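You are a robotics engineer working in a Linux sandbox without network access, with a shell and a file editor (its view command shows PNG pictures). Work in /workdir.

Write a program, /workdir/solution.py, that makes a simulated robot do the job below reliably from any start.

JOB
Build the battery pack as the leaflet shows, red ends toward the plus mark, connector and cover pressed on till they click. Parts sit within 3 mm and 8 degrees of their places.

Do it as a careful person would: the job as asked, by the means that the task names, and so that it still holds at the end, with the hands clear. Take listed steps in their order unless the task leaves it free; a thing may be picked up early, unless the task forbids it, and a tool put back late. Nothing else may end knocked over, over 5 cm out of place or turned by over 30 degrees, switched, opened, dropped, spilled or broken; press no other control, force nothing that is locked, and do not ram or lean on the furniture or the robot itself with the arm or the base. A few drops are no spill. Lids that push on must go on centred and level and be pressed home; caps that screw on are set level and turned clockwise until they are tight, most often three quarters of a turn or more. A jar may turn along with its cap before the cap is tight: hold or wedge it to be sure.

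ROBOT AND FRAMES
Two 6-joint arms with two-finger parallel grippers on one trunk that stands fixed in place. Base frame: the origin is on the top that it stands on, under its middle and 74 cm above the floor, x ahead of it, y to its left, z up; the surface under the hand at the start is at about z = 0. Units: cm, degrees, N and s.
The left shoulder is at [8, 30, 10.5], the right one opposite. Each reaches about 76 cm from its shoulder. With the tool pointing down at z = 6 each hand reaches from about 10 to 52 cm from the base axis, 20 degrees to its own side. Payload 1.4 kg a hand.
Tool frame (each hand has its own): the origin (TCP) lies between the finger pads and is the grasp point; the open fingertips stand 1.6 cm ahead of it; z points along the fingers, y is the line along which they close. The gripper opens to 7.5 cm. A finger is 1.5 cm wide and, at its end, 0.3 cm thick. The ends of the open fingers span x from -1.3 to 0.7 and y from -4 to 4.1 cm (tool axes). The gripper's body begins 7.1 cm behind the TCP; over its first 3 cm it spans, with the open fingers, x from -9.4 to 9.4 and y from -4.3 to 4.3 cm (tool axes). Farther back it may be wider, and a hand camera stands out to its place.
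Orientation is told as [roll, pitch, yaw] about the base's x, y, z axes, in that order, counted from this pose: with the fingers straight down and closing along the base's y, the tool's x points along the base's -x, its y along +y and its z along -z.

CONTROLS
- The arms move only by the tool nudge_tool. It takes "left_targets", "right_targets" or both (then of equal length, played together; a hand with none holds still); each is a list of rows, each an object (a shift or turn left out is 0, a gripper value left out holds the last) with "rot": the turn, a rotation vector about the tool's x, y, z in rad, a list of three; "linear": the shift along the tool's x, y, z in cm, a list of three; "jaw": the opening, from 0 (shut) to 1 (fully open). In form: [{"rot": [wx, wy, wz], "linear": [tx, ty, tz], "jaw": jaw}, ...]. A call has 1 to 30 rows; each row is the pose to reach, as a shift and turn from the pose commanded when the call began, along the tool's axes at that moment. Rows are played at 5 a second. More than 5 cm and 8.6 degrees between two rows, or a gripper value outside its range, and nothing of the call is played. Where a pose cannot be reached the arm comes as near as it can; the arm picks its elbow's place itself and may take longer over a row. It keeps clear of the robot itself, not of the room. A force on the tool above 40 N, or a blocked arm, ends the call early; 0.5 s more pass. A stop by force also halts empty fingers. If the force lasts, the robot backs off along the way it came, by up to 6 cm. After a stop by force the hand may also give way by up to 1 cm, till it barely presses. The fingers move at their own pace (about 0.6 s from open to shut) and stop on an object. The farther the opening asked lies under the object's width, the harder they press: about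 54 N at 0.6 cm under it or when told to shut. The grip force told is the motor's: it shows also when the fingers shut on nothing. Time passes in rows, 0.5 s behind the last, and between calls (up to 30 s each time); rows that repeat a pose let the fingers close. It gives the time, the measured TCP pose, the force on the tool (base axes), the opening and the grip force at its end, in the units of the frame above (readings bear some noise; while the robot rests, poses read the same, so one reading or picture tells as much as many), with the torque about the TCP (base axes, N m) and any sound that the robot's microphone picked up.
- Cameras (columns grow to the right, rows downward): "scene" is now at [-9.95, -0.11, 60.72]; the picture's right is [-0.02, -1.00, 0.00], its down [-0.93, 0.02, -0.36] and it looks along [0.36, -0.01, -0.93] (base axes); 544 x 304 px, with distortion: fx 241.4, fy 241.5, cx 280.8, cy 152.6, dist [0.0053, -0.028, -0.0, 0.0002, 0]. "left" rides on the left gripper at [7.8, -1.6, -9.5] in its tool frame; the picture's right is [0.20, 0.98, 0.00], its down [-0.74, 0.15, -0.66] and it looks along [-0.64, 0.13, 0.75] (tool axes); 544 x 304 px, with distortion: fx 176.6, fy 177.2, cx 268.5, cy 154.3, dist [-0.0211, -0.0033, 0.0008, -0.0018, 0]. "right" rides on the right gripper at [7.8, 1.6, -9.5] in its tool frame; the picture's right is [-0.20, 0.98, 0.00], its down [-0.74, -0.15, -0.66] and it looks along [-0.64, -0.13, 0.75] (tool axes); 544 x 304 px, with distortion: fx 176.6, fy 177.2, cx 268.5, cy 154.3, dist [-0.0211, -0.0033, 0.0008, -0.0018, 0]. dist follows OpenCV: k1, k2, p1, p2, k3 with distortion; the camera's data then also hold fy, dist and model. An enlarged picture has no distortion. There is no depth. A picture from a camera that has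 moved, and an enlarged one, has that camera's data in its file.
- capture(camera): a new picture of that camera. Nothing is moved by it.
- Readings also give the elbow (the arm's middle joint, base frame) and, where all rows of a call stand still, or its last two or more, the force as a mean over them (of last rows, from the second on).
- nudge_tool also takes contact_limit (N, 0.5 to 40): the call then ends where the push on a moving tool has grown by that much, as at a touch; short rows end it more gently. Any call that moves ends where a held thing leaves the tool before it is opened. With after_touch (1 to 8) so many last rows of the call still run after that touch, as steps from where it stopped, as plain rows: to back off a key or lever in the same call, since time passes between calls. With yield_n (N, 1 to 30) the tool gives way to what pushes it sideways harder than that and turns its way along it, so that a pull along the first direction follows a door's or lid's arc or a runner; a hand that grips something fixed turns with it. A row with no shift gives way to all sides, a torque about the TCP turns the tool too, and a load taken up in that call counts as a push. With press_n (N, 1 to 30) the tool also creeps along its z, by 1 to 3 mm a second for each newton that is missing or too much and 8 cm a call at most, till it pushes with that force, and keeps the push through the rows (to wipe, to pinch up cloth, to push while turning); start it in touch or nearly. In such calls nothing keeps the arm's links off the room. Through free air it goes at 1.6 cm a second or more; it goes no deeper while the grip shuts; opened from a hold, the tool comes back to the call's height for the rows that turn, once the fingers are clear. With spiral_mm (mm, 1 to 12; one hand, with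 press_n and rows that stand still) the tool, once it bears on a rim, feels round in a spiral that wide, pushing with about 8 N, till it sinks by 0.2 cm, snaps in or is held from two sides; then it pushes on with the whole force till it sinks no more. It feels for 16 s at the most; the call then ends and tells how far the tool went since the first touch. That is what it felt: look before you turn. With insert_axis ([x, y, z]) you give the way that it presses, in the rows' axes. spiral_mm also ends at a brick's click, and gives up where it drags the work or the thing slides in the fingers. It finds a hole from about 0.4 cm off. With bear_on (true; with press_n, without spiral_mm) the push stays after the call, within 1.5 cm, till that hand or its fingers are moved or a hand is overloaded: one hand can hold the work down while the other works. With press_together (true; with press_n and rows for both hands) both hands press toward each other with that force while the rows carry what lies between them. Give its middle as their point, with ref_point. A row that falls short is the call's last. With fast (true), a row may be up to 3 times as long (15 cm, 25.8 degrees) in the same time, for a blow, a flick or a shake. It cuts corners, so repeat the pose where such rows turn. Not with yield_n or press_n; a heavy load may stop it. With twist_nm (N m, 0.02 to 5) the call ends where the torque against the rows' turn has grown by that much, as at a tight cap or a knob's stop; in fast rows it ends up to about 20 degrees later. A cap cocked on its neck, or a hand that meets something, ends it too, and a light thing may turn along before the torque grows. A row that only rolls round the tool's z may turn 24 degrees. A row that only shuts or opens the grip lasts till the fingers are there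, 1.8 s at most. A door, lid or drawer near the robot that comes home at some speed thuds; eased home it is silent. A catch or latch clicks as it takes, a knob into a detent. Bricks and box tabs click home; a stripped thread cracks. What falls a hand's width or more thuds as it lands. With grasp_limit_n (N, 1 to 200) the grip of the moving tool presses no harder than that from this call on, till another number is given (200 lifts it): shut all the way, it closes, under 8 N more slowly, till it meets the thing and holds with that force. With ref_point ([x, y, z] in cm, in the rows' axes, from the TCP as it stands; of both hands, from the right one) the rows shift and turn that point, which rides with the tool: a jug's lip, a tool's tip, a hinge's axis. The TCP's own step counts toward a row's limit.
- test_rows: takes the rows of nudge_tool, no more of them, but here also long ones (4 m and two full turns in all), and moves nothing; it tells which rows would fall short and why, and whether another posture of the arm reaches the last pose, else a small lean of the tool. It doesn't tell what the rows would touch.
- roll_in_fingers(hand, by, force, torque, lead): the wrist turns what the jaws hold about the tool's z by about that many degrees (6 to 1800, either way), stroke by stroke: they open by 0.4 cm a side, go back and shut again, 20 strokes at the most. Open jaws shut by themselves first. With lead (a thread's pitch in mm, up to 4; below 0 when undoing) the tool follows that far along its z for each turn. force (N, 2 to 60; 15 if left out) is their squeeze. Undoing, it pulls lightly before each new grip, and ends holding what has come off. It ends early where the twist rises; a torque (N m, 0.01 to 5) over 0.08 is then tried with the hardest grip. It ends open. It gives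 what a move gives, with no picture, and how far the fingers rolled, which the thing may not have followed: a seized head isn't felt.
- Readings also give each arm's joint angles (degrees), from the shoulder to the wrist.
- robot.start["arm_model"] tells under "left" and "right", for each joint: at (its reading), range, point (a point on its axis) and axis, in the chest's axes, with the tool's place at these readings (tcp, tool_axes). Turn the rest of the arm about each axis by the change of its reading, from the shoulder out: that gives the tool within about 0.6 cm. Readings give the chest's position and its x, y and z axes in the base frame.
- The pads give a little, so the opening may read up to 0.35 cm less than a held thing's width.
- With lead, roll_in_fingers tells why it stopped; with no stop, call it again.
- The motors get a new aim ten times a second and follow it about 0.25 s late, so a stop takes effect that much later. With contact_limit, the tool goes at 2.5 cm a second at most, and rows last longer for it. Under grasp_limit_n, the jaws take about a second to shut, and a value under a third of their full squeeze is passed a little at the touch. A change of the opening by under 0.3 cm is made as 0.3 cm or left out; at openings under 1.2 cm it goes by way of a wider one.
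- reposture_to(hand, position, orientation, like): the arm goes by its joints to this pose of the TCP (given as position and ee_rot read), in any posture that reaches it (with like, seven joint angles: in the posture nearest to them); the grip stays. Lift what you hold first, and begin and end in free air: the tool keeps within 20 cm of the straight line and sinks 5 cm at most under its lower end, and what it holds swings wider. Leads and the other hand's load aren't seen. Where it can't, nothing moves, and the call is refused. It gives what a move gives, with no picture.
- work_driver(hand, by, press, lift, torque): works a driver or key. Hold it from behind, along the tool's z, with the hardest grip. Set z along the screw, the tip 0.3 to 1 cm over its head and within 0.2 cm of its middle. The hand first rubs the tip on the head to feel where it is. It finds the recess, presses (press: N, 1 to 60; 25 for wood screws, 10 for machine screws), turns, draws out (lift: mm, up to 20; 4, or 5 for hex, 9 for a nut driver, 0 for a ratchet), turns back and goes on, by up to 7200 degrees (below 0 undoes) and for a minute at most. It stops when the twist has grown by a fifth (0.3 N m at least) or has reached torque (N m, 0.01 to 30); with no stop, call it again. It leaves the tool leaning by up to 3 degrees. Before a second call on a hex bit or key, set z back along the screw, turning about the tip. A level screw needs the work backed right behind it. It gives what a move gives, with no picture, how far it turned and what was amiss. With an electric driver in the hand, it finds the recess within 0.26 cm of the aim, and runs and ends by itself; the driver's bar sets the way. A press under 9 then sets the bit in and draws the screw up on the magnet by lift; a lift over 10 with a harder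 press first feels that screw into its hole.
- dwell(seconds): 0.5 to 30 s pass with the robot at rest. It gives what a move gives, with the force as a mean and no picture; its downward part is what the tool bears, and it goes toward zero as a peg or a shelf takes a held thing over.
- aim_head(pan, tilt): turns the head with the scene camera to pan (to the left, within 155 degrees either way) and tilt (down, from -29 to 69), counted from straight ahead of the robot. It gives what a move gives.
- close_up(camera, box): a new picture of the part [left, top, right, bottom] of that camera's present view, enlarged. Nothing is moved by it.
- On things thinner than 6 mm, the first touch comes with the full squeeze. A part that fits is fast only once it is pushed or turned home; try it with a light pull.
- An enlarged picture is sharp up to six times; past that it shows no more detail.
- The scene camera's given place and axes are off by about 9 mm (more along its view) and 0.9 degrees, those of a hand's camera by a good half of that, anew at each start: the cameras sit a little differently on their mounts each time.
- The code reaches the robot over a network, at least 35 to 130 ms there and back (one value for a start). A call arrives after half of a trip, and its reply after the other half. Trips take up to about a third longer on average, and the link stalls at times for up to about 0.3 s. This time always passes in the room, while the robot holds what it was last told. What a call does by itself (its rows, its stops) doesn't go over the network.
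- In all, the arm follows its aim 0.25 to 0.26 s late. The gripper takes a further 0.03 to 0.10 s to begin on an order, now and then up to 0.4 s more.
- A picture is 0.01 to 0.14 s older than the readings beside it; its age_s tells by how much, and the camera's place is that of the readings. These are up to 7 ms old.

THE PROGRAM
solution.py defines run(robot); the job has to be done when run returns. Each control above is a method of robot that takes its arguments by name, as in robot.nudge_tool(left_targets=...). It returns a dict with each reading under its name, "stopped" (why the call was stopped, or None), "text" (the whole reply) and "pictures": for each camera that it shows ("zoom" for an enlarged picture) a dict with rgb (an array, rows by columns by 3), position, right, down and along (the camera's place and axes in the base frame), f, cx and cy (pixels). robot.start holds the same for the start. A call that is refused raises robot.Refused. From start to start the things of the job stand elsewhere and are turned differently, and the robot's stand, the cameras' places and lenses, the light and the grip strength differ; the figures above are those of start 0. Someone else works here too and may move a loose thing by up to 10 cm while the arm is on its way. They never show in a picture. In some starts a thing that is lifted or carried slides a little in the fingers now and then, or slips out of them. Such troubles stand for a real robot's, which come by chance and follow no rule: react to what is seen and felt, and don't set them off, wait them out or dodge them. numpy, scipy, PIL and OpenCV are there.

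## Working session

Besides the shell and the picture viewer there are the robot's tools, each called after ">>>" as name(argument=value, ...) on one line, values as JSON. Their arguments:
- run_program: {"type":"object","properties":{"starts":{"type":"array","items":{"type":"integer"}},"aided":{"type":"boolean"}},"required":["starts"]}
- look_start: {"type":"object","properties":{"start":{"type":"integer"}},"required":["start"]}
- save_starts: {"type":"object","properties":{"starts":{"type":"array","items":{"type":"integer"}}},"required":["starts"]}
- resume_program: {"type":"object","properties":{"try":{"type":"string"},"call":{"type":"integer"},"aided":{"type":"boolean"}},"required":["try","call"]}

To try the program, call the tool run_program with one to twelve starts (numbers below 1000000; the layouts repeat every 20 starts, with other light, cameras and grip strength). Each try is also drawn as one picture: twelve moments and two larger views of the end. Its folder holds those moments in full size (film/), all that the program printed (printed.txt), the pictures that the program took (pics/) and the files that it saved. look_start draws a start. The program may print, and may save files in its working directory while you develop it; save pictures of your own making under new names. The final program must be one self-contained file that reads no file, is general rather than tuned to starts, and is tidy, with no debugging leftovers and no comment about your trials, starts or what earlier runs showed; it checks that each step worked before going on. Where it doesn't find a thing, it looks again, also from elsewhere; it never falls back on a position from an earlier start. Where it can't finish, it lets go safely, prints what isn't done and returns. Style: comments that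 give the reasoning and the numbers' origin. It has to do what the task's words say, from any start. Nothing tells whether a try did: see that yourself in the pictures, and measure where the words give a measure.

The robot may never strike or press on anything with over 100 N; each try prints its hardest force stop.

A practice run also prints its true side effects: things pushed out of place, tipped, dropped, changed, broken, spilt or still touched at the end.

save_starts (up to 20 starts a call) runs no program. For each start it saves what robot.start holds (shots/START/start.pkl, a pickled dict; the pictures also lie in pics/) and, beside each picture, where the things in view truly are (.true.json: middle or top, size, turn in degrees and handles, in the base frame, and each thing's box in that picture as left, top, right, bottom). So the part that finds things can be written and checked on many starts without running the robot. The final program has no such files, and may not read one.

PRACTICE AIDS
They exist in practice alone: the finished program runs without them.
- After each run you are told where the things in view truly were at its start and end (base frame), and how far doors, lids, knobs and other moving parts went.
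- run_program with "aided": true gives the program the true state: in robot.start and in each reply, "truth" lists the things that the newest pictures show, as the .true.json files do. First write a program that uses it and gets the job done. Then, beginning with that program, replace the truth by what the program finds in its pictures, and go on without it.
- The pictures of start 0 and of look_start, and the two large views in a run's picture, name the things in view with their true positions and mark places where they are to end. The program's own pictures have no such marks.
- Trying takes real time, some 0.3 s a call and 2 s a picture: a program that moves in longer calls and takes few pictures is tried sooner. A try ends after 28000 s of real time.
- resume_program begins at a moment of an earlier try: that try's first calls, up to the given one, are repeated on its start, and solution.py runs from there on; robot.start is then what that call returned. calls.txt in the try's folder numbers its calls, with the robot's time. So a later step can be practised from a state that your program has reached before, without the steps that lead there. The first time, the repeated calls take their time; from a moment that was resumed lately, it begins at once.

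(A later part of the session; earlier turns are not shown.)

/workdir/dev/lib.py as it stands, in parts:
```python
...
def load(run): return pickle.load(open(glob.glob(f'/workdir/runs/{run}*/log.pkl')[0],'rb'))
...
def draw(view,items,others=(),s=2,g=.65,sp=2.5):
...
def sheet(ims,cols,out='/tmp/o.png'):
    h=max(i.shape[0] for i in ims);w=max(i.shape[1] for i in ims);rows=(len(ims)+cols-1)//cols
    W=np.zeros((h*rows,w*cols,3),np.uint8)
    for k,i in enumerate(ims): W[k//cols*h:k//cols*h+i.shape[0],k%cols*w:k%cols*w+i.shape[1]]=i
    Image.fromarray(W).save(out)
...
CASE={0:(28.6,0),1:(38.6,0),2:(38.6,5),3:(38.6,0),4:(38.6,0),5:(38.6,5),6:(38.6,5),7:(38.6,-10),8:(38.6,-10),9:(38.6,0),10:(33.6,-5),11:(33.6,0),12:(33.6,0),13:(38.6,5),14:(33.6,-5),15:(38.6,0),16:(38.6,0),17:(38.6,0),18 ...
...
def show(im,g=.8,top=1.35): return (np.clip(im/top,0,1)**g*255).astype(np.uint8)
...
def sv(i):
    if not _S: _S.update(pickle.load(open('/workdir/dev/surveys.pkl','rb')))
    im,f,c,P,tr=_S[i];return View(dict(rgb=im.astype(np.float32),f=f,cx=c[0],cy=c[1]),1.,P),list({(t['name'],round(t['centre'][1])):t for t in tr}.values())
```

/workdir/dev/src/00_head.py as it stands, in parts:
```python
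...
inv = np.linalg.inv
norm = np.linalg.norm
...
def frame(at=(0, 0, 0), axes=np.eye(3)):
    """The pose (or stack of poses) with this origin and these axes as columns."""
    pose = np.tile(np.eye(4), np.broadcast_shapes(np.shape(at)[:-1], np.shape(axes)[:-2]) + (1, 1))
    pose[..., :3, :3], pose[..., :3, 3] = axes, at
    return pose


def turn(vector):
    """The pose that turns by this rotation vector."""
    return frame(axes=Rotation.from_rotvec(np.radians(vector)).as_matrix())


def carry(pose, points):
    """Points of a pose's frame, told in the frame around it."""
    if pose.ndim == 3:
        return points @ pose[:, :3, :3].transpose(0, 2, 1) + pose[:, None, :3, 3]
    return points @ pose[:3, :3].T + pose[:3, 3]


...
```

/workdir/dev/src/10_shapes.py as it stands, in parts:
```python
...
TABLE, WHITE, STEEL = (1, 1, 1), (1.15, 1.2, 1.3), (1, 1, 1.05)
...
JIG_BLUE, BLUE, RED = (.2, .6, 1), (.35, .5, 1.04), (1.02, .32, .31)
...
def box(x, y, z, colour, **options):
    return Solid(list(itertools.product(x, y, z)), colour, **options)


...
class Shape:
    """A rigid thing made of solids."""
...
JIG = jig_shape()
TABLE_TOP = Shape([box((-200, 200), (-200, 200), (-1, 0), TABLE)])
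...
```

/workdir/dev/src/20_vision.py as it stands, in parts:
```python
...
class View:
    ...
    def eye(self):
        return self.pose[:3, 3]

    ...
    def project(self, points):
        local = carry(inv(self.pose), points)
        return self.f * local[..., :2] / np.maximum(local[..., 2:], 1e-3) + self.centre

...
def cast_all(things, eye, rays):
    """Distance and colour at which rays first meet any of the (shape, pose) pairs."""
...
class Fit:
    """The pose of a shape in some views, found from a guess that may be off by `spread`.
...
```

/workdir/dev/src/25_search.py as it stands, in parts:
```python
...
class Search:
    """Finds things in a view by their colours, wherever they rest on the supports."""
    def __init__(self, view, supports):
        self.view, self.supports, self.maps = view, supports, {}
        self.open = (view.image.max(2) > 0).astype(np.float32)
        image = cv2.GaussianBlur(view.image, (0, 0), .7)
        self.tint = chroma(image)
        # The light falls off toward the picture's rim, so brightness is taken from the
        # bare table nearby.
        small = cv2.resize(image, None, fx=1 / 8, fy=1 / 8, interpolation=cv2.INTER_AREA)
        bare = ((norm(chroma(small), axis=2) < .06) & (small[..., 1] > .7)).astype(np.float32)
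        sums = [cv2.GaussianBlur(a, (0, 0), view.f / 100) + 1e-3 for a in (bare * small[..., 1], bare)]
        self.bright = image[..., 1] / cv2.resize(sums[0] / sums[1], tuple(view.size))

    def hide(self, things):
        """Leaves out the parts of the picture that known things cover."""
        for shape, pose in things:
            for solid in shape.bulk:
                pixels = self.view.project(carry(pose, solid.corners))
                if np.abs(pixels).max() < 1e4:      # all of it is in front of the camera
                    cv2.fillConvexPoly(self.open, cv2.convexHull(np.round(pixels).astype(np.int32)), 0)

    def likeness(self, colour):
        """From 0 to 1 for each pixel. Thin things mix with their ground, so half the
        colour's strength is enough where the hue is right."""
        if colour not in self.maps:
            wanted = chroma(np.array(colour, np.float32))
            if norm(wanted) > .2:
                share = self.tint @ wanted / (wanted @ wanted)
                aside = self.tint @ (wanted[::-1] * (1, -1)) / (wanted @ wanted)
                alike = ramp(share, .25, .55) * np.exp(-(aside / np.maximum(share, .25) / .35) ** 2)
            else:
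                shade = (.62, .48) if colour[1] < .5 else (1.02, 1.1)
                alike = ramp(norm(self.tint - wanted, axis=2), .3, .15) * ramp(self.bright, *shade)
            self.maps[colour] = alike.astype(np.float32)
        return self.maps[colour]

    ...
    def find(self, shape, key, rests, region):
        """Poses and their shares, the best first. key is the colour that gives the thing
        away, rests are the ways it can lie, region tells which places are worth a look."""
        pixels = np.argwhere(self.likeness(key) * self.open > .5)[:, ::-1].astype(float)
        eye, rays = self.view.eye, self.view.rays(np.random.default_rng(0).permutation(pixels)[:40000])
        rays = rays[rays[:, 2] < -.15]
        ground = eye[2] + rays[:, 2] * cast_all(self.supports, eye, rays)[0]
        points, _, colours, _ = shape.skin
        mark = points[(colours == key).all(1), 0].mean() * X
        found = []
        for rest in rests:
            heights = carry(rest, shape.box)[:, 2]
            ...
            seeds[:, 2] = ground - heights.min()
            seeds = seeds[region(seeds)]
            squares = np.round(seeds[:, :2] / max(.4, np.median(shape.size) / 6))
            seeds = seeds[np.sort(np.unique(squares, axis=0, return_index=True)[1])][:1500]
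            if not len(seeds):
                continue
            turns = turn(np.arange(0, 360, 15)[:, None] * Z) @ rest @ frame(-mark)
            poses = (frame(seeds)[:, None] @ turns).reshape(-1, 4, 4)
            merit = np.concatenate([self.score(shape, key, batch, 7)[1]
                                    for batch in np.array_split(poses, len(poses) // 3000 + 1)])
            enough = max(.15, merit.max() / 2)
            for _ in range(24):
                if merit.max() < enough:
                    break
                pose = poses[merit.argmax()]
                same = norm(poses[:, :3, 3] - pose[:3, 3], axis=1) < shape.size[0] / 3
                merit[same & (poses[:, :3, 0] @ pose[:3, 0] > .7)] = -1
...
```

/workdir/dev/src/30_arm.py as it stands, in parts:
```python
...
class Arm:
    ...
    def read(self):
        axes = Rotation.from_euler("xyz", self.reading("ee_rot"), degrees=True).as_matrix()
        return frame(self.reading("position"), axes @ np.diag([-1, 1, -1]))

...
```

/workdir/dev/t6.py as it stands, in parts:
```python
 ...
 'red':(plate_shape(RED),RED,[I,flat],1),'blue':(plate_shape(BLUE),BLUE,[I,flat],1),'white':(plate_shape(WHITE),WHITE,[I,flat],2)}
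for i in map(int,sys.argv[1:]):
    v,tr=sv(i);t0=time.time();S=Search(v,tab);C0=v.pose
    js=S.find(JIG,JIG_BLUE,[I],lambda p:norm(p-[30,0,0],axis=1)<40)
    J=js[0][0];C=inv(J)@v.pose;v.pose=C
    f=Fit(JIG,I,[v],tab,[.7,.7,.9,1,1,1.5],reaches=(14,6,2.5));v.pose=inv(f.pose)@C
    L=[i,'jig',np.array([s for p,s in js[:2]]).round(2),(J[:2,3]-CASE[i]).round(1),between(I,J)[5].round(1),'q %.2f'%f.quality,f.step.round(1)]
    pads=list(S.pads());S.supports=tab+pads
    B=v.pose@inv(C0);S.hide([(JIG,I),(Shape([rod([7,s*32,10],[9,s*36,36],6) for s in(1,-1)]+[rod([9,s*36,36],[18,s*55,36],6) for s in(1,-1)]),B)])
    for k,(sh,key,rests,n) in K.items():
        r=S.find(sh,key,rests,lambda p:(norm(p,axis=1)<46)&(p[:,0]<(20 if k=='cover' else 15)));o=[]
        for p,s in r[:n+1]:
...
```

```bash
cd /workdir; python3 - <<'E'
p='dev/src/25_search.py';s=open(p).read()
a=s.index("        pixels = np.argwhere(self.likeness(key) * self.open");b=s.index("            merit = np.concatenate(")
s=s[:a]+'''        random, eye = np.random.default_rng(0), self.view.eye
        pixels = random.permutation(np.argwhere(self.likeness(key) * self.open > .5))[:40000]
        rays = self.view.rays(pixels[:, ::-1].astype(float))
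        rays = rays[rays[:, 2] < -.15]
        ground = eye + rays * cast_all(self.supports, eye, rays)[0][:, None]
        worth = region(ground)
        rays, ground = rays[worth], ground[worth]
        if not len(rays):
            return []
        # Each square centimetre that shows the colour gets the same number of guesses.
        _, square, count = np.unique(np.round(ground[:, :2]), axis=0, return_inverse=True,
                                     return_counts=True)
        chance = 1 / count[square.ravel()] / len(count)
        points, normals, colours, _ = shape.skin
        found = []
        for rest in rests:
            # A guess puts a point of the thing's top on a pixel's ray, at any turn.
            marks = points[(colours == key).all(1) & (normals @ rest[2, :3] > .5)]
            foot = carry(rest, shape.box)[:, 2].min()
            pick = random.choice(len(rays), int(np.clip(150 * len(count), 3000, 20000)), p=chance)
            marks = marks[random.integers(len(marks), size=len(pick))]
            height = ground[pick, 2] + carry(rest, marks)[:, 2] - foot
            poses = (frame(eye + rays[pick] * ((height - eye[2]) / rays[pick, 2])[:, None])
                     @ turn(random.uniform(0, 360, (len(pick), 1)) * Z) @ rest @ frame(-marks))
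'''+s[b:]
s=s.replace("(small[..., 1] > .7)","(small[..., 2] > .7)").replace("bare * small[..., 1]","bare * small[..., 2]").replace("self.bright = image[..., 1]","self.bright = image[..., 2]").replace("else (1.02, 1.1)","else (1.08, 1.18)")
s=s.replace("""brightness is taken from the
        # bare table nearby.""","""brightness is taken from the
        # bare table nearby; white stands out from it most in blue.""")
open(p,'w').write(s)
p='dev/t6.py';s=open(p).read()
s=s.replace("[.7,.7,.9,1,1,1.5]","[.7,.7,.9,.03,.03,1.5]").replace("np.array([s for p,s in js[:2]]).round(2),","'%.2f'%js[0][1],")
s=s.replace("    pads=list","    CS[i]=v.pose\n    pads=list").replace("for i in map","CS={}\nfor i in map")+"pickle.dump(CS,open('/tmp/cs%s.pkl'%sys.argv[1],'wb'))\n"
s=s.replace("S.hide([(JIG,I),","S.hide([(JIG,I),(Shape([box((14.6,40),(-19,19),(0,26),WHITE)]),I),").replace("&(p[:,0]<(20 if k=='cover' else 15))","&(p[:,0]<17)&(p[:,0]+CASE[i][0]>-5)")
open(p,'w').write(s)
E
cd dev; export OMP_NUM_THREADS=1; (python3 t6.py $(seq 0 9) >/tmp/1.txt &  python3 t6.py $(seq 10 19) > /tmp/2.txt; wait); cat /tmp/1.txt /tmp/2.txt
```

```text
0 jig 0.89 [-0.5  0.2] -1.5 q 0.74 [-0.3  0.   0.4  0.  -0.   0.8] cov 0.85(0.3) 0.41(x-16,36) cel 0.87(0.3) boa 0.64(0.4) 0.43(x-28,-20) con 0.81F(0.5) red 0.72(0.4) 0.51(x-8,40) blu 0.57(0.4) 0.30F(1.5) whi 0.83(0.5) 0.79(0.4) 0.63(x-7,37) 8.8s
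1 jig 0.87 [-0.  -0.5] -0.9 q 0.73 [-0.4  0.1  0.4  0.  -0.   0.8] cov 0.84(0.3) 0.42(x14,8) cel 0.87(0.2) 0.48(2.8) boa 0.82(0.2) 0.76F(1.0) con 0.75F(0.5) 0.50(2.2) red 0.74(0.3) 0.61(x-46,14) blu 0.55(0.4) 0.43F(x-6,45) whi 0.83(0.2) 0.80(0.4) 0.43(x11,44) 11.8s
2 jig 0.88 [ 0.1 -0.6] -3.0 q 0.75 [-0.3  0.   0.2  0.  -0.   1.2] cov 0.85(0.3) 0.36(x15,7) cel 0.85(0.3) 0.49(2.8) boa 0.59(0.4) 0.47(2.8) con 0.71(0.3) 0.64F(1.4) red 0.81(0.3) 0.67(x-46,-1) blu 0.59(0.4) 0.41F(x-6,46) whi 0.89(x17,-20) 0.78(0.5) 0.75(x-12,40) 12.3s
3 jig 0.84 [-0.   0.7] -1.4 q 0.64 [ 1.1 -0.2 -1.5 -0.   0.   1.5] cov 0.87(0.3) 0.48(2.8) cel 0.87(0.3) boa 0.45(1.1) 0.37(2.7) con 0.86F(0.5) red 0.77(0.2) 0.47(x-7,38) blu 0.55(0.3) 0.44F(x-6,45) whi 0.86(0.2) 0.86(0.4) 0.53(x11,-11) 11.0s
4 jig 0.84 [-1.5 -0.3] -0.9 q 0.76 [ 0.4  0.2 -0.7  0.  -0.   0.8] cov 0.86(0.2) 0.41(x17,11) cel 0.87(0.2) boa 0.86(0.3) 0.57F(1.8) con 0.89F(0.4) red 0.74(0.3) 0.59F(x-46,-16) blu 0.55(0.4) 0.42F(x-6,46) whi 0.97(x16,-21) 0.92(x16,-21) 0.90(x17,-23) 9.4s
5 jig 0.87 [0.7 0.9] -1.6 q 0.76 [-0.5  0.   0.6  0.  -0.   1. ] cov 0.88(0.3) 0.42(x16,10) cel 0.87(0.3) 0.50(2.7) boa 0.89(0.3) 0.60F(2.1) con 0.81F(0.5) red 0.82(0.5) 0.70(x-45,-1) blu 0.64(0.5) 0.42F(x-6,46) whi 0.96(x15,-21) 0.94(x14,-24) 0.90(x16,-26) 12.0s
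6 jig 0.88 [-0.2 -1.2] -1.3 q 0.75 [-0.7 -0.   0.9 -0.  -0.   0.9] cov 0.83(0.1) 0.41(x17,9) cel 0.85(0.4) 0.43(1.7) boa 0.44(1.4) 0.41(1.8) con 0.78F(0.5) red 0.76(0.4) 0.64(x-45,12) blu 0.59(0.5) 0.39F(x-6,45) whi 0.87(x16,-20) 0.84(x16,-21) 0.84(x16,-20) 10.6s
7 jig 0.86 [ 0.5 -0.4] -0.1 q 0.72 [-0.1  0.2  0.1  0.  -0.   0.7] cov 0.84(0.3) 0.39(x16,11) cel 0.85(0.2) boa 0.82F(1.1) 0.82(0.2) con 0.75F(0.5) red 0.69(0.2) 0.66F(x-45,13) blu 0.49(0.3) 0.38F(x-6,45) whi 0.86(0.2) 0.83(0.3) 0.40(x-8,32) 11.2s
8 jig 0.87 [ 1.  -1.2] -1.6 q 0.74 [-0.4  0.2  0.4  0.  -0.   0.6] cov 0.89(0.3) 0.49(1.0) cel 0.88(0.2) boa 0.82(0.3) con 0.78F(0.6) red 0.72(0.2) 0.60(x-45,13) blu 0.58(0.3) 0.42F(x-6,45) whi 0.88(0.3) 0.82(0.1) 0.37(x-7,32) 11.5s
9 jig 0.84 [-0.9 -1.8] -0.1 q 0.78 [ 0.   0.1 -0.3 -0.   0.   0.7] cov 0.83(0.1) 0.42(x17,10) cel 0.85(0.5) 0.48(2.3) boa 0.87(0.2) 0.54F(2.8) con 0.89F(0.4) red 0.74(0.4) 0.61(x-44,5) blu 0.55(0.5) 0.42F(x-6,45) whi 0.85(0.4) 0.84(0.2) 0.31(x-7,44) 10.6s
10 jig 0.82 [-1.5 -1. ] -0.1 q 0.65 [ 2.6 -0.2 -4.3  0.   0.   0.2] cov 0.86(1.0) 0.39(x17,4) cel 0.92(0.7) boa 0.73(0.6) 0.31F(2.9) con 0.96(0.9) red 0.74(0.2) 0.48(x-7,40) blu 0.59(0.4) 0.35F(1.7) whi 0.89(0.6) 0.84(0.3) 0.43(x-8,39) 10.0s
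11 jig 0.88 [-0.5 -0.4] -1.3 q 0.76 [-0.4  0.1  0.5 -0.  -0.   1. ] cov 0.87(0.1) 0.43(x12,8) cel 0.87(0.4) 0.46(2.6) boa 0.89(0.2) 0.62(2.9) con 0.92(0.2) red 0.74(0.3) 0.43(x-9,37) blu 0.53(0.4) 0.43F(x-6,45) whi 0.94(x17,-20) 0.85(0.4) 0.85(0.2) 9.6s
12 jig 0.83 [-0.9  0.5] -2.6 q 0.63 [ 1.6 -0.4 -2.8 -0.   0.   1.7] cov 0.87(0.7) 0.41(x17,6) cel 0.91(0.8) boa 0.88(0.4) 0.36F(x-3,-25) con 0.84(0.4) red 0.76(0.1) 0.45(x-9,38) blu 0.60(0.2) 0.42F(x-6,47) whi 0.87(0.3) 0.83(0.3) 0.64(x-6,44) 9.4s
13 jig 0.86 [0.8 0.3] -0.6 q 0.74 [-0.4  0.1  0.3 -0.  -0.   1.4] cov 0.86(0.2) 0.41(x16,6) cel 0.85(0.3) 0.47(2.3) boa 0.84(0.3) 0.55F(2.1) con 0.86F(0.4) red 0.79(0.3) 0.61(x-44,1) blu 0.57(0.4) 0.41F(x-6,45) whi 0.97(x16,22) 0.94(x17,24) 0.91(x15,21) 10.0s
14 jig 0.88 [ 1.6 -1. ] -0.4 q 0.74 [-1.9  0.1  2.5  0.  -0.   0.3] cov 0.85(0.2) 0.35(x15,13) cel 0.88(0.3) 0.45(2.6) boa 0.61(0.4) 0.42(x-10,-37) con 0.84F(0.4) red 0.73(0.3) 0.44(x-7,38) blu 0.55(0.4) 0.42F(x-6,45) whi 0.87(0.2) 0.82(0.5) 0.65(x-7,44) 9.2s
15 jig 0.83 [-0.5 -0.3] -1.2 q 0.62 [ 1.2 -0.4 -1.9 -0.   0.   1. ] cov 0.87(0.5) 0.42(x17,6) cel 0.88(0.5) 0.49(2.3) boa 0.56(0.5) 0.46(2.9) con 0.94F(0.7) red 0.78(0.3) 0.44(x-7,38) blu 0.58(0.4) 0.43F(x-6,46) whi 0.86(0.4) 0.82(0.3) 0.40(x-7,32) 10.3s
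16 jig 0.88 [-0.9  0.6] -1.3 q 0.76 [-0.6  0.   0.8  0.  -0.   0.8] cov 0.83(0.2) 0.40(x16,6) cel 0.87(0.4) 0.40(1.8) boa 0.79(0.5) 0.42F(x9,-11) con 0.83F(0.5) red 0.74(0.4) 0.63(x-45,7) blu 0.58(0.5) 0.41F(x-6,46) whi 0.80(0.5) 0.79(0.5) 0.55(x-12,43) 11.1s
17 jig 0.87 [-0.7 -0. ] -0.8 q 0.76 [-0.4  0.1  0.4  0.  -0.   0.5] cov 0.84(0.2) 0.42(x17,9) cel 0.86(0.3) 0.38(2.7) boa 0.75(0.2) 0.51F(2.3) con 0.84F(0.4) red 0.73(0.3) 0.65(x-45,-3) blu 0.54(0.4) 0.41F(x-6,45) whi 0.84(0.1) 0.83(0.2) 0.50(x-12,42) 11.4s
18 jig 0.87 [-0.4  0.9] 0.3 q 0.76 [ 0.  -0.  -0.1 -0.  -0.   1. ] cov 0.86(0.1) 0.42(x17,8) cel 0.86(0.3) 0.51(2.3) boa 0.60(0.3) 0.40(x-6,-35) con 0.78F(0.5) red 0.90(0.3) 0.72(x-45,9) blu 0.72(0.5) 0.49F(x-6,45) whi 0.98(x16,25) 0.93(x15,21) 0.89(x15,23) 10.5s
19 jig 0.90 [0.1 0.5] -0.3 q 0.77 [-1.1  0.2  1.4  0.  -0.   0.8] cov 0.87(0.4) 0.37(x17,13) cel 0.87(0.3) 0.39(2.4) boa 0.67(0.8) 0.54(2.7) con 0.85F(0.5) red 0.73(0.3) 0.44(x-7,38) blu 0.52(0.4) 0.43F(x-6,45) whi 0.93(x17,-25) 0.87(0.2) 0.83(0.1) 9.4s
```

```bash
cd /workdir; cat > /tmp/a.py <<'E'
exec(open('/workdir/dev/lib.py').read())
CS={**pickle.load(open('/tmp/cs0.pkl','rb')),**pickle.load(open('/tmp/cs10.pkl','rb'))};I=np.eye(4)
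ims=[]
for i in (10,11):
    v,tr=sv(i);v.pose=CS[i];u=v.project(np.array([0,0,1.])).astype(int)
    ims.append(draw(v,[(JIG,I)],[(TABLE_TOP,I)],s=2)[2*u[1]-120:2*u[1]+120,2*u[0]-350:2*u[0]+350])
v,tr=sv(5);S=Search(v,[])
ims.append(cv2.resize(show(v.image),(700,395),interpolation=cv2.INTER_AREA));ims.append(cv2.resize(show(np.dstack([S.likeness(WHITE)]*3),1,1),(700,395),interpolation=cv2.INTER_AREA))
sheet(ims,2)
E
python3 /tmp/a.py
```

```text
(no output)
```

View /tmp/o.png

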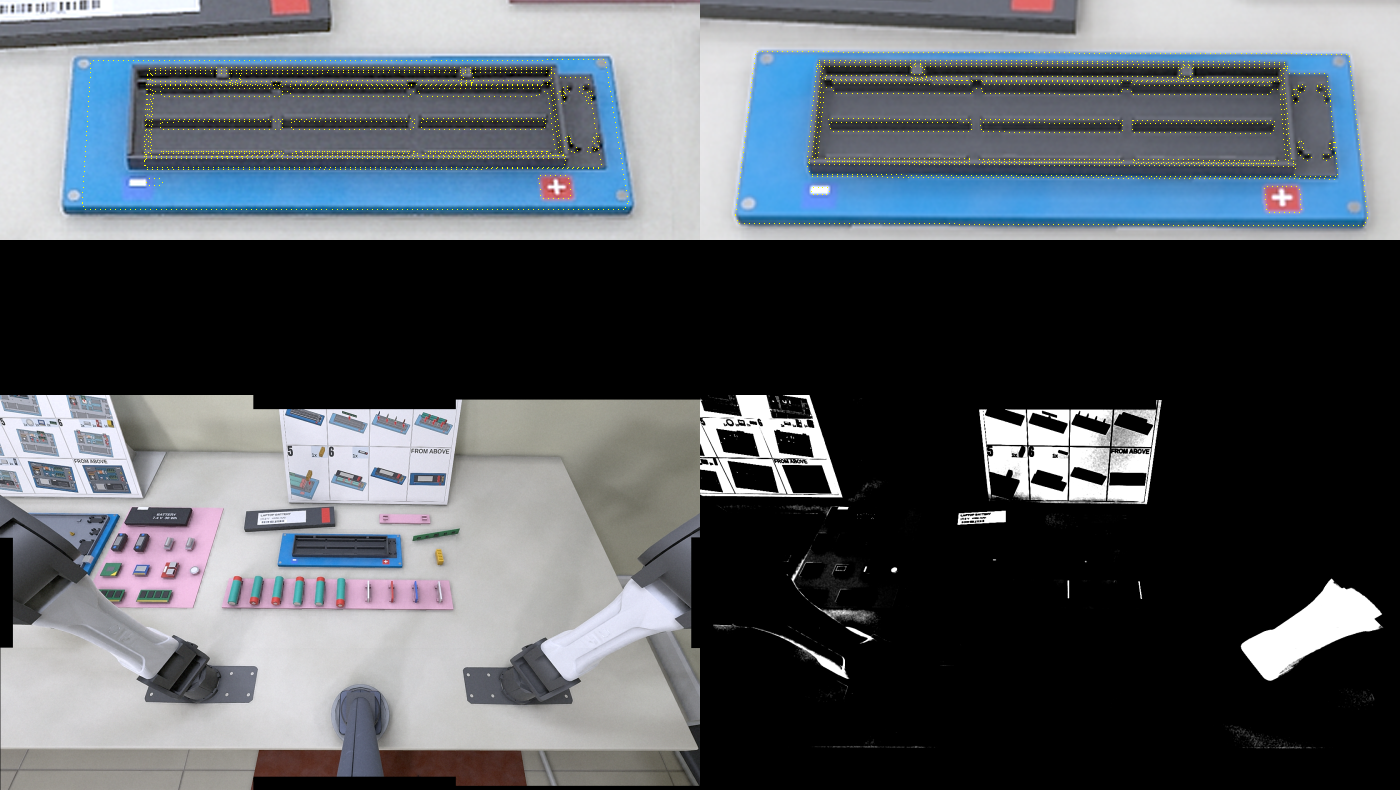

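```bash
cd /workdir; cat > /tmp/a.py <<'E'
exec(open('/workdir/dev/lib.py').read())
CS={**pickle.load(open('/tmp/cs0.pkl','rb')),**pickle.load(open('/tmp/cs10.pkl','rb'))};I=np.eye(4);tab=[(TABLE_TOP,I)]
for i in (10,12,3,15,14):
    v,tr=sv(i);S=Search(v,tab);J=S.find(JIG,JIG_BLUE,[I],lambda p:norm(p-[30,0,0],axis=1)<40)[0][0];v.pose=inv(J)@v.pose
    for R in [(14,),(8,),(8,4,2.5),(14,6),(20,10,5,2.5)]:
        f=Fit(JIG,I,[v],tab,[.7,.7,.9,.03,.03,1.5],reaches=R);print(i,R,'%.2f'%f.quality,f.step.round(2),f.count)
for i in (0,5,7,11,13,18,19):
    v,tr=sv(i);v.pose=CS[i];S=Search(v,tab);m=(S.likeness(WHITE)>.5).astype(np.uint8);m=cv2.morphologyEx(m,cv2.MORPH_CLOSE,np.ones((9,9)))
    for c in cv2.findContours(m,cv2.RETR_EXTERNAL,cv2.CHAIN_APPROX_NONE)[0]:
        if cv2.contourArea(c)<20000: continue
        r=v.rays(c[:,0].astype(float));g=v.eye+r*(-v.eye[2]/r[:,2:]);x0=np.percentile(g[:,0],3);y=g[g[:,0]<x0+1.5,1]
        if x0<5 or y.min()>20: continue
        k=(g[:,0]>x0+25)&(g[:,0]<x0+35)&(g[:,1]<y.mean());p=v.eye+r[k]*((y.min()-v.eye[1])/r[k,1:2]);p=np.median(p,0)
        print(i,'foot %.1f y %.1f %.1f'%(x0,y.min(),y.max()),p.round(1),'lean %.0f'%np.degrees(np.arctan2(p[0]-x0,p[2])))
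E
python3 /tmp/a.py
```

```text
10 (14,) 0.74 [ 0.75  0.4  -1.38 -0.    0.    0.23] 844
10 (8,) 0.70 [ 0.69  0.4  -1.29 -0.   -0.    0.23] 1004
10 (8, 4, 2.5) 0.66 [ 1.09  0.31 -2.03 -0.    0.01  0.16] 827
10 (14, 6) 0.67 [ 1.15  0.32 -2.06 -0.    0.02  0.19] 779
10 (20, 10, 5, 2.5) 0.64 [ 1.95  0.05 -3.26 -0.    0.01  0.2 ] 840
12 (14,) 0.77 [ 0.68 -0.2  -1.24 -0.    0.    1.67] 871
12 (8,) 0.75 [ 0.64 -0.2  -1.19  0.   -0.01  1.67] 1039
12 (8, 4, 2.5) 0.66 [ 2.02 -0.52 -3.32 -0.    0.01  1.71] 892
12 (14, 6) 0.69 [ 1.1  -0.23 -1.93 -0.    0.02  1.7 ] 837
12 (20, 10, 5, 2.5) 0.00 [ 1.57 -0.36 -2.67 -0.    0.01  1.76] 792
3 (14,) 0.79 [ 0.79 -0.17 -1.05 -0.   -0.    1.44] 769
3 (8,) 0.76 [ 0.77 -0.18 -1.03 -0.   -0.02  1.44] 911
3 (8, 4, 2.5) 0.64 [ 1.08 -0.19 -1.49 -0.    0.    1.48] 1013
3 (14, 6) 0.64 [ 0.86 -0.18 -1.15 -0.   -0.02  1.44] 937
3 (20, 10, 5, 2.5) 0.68 [ 1.12 -0.2  -1.61 -0.    0.01  1.46] 779
15 (14,) 0.78 [ 0.76 -0.32 -1.24 -0.   -0.    0.87] 791
15 (8,) 0.74 [ 0.75 -0.32 -1.24 -0.   -0.02  0.89] 944
15 (8, 4, 2.5) 0.62 [ 1.15 -0.39 -1.91 -0.    0.01  0.96] 794
15 (14, 6) 0.64 [ 0.96 -0.34 -1.67  0.    0.01  0.97] 746
15 (20, 10, 5, 2.5) 0.63 [ 1.3  -0.38 -2.11 -0.    0.01  0.95] 780
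14 (14,) 0.75 [-1.9   0.11  2.56  0.   -0.    0.33] 766
14 (8,) 0.69 [-1.96  0.12  2.64  0.   -0.02  0.32] 914
14 (8, 4, 2.5) 0.74 [-1.86  0.11  2.52  0.01 -0.02  0.32] 1169
14 (14, 6) 0.74 [-1.86  0.11  2.52  0.01 -0.02  0.32] 1021
14 (20, 10, 5, 2.5) 0.74 [-1.86  0.11  2.51  0.01 -0.02  0.32] 1169
0 foot 16.6 y -20.1 15.9 [ 27.3 -20.1  14.1] lean 37
5 foot 15.7 y -27.5 5.3 [ 24.4 -27.5  13.8] lean 32
7 foot 17.9 y -21.8 21.1 [ 26.8 -21.8  13.6] lean 33
11 foot 16.3 y -21.2 15.0 [ 25.1 -21.2  14.7] lean 31
13 foot 16.6 y -17.6 25.0 [ 26.6 -17.6  12.8] lean 38
18 foot 16.7 y -14.5 28.0 [ 27.6 -14.5  12.5] lean 41
19 foot 17.0 y -26.8 16.1 [ 25.9 -26.8  14.3] lean 32
```

```bash
cd /workdir; cat > /tmp/a.py <<'E'
exec(open('/workdir/dev/lib.py').read())
I=np.eye(4);tab=[(TABLE_TOP,I)];ims=[]
for i in (10,3,14):
    v,tr=sv(i);S=Search(v,tab);J=S.find(JIG,JIG_BLUE,[I],lambda p:norm(p-[30,0,0],axis=1)<40)[0][0];v.pose=inv(J)@v.pose
    f=Fit(JIG,I,[v],tab,[.7,.7,.9,.03,.03,1.5],reaches=(14,));v.pose=inv(f.pose)@v.pose;u=v.project(np.array([0,0,1.])).astype(int)
    ims.append(draw(v,[(JIG,I)],tab,s=3,sp=2)[3*u[1]-160:3*u[1]+170,3*u[0]-520:3*u[0]+520])
sheet(ims,1)
E
python3 /tmp/a.py
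```

```text
(no output)
```

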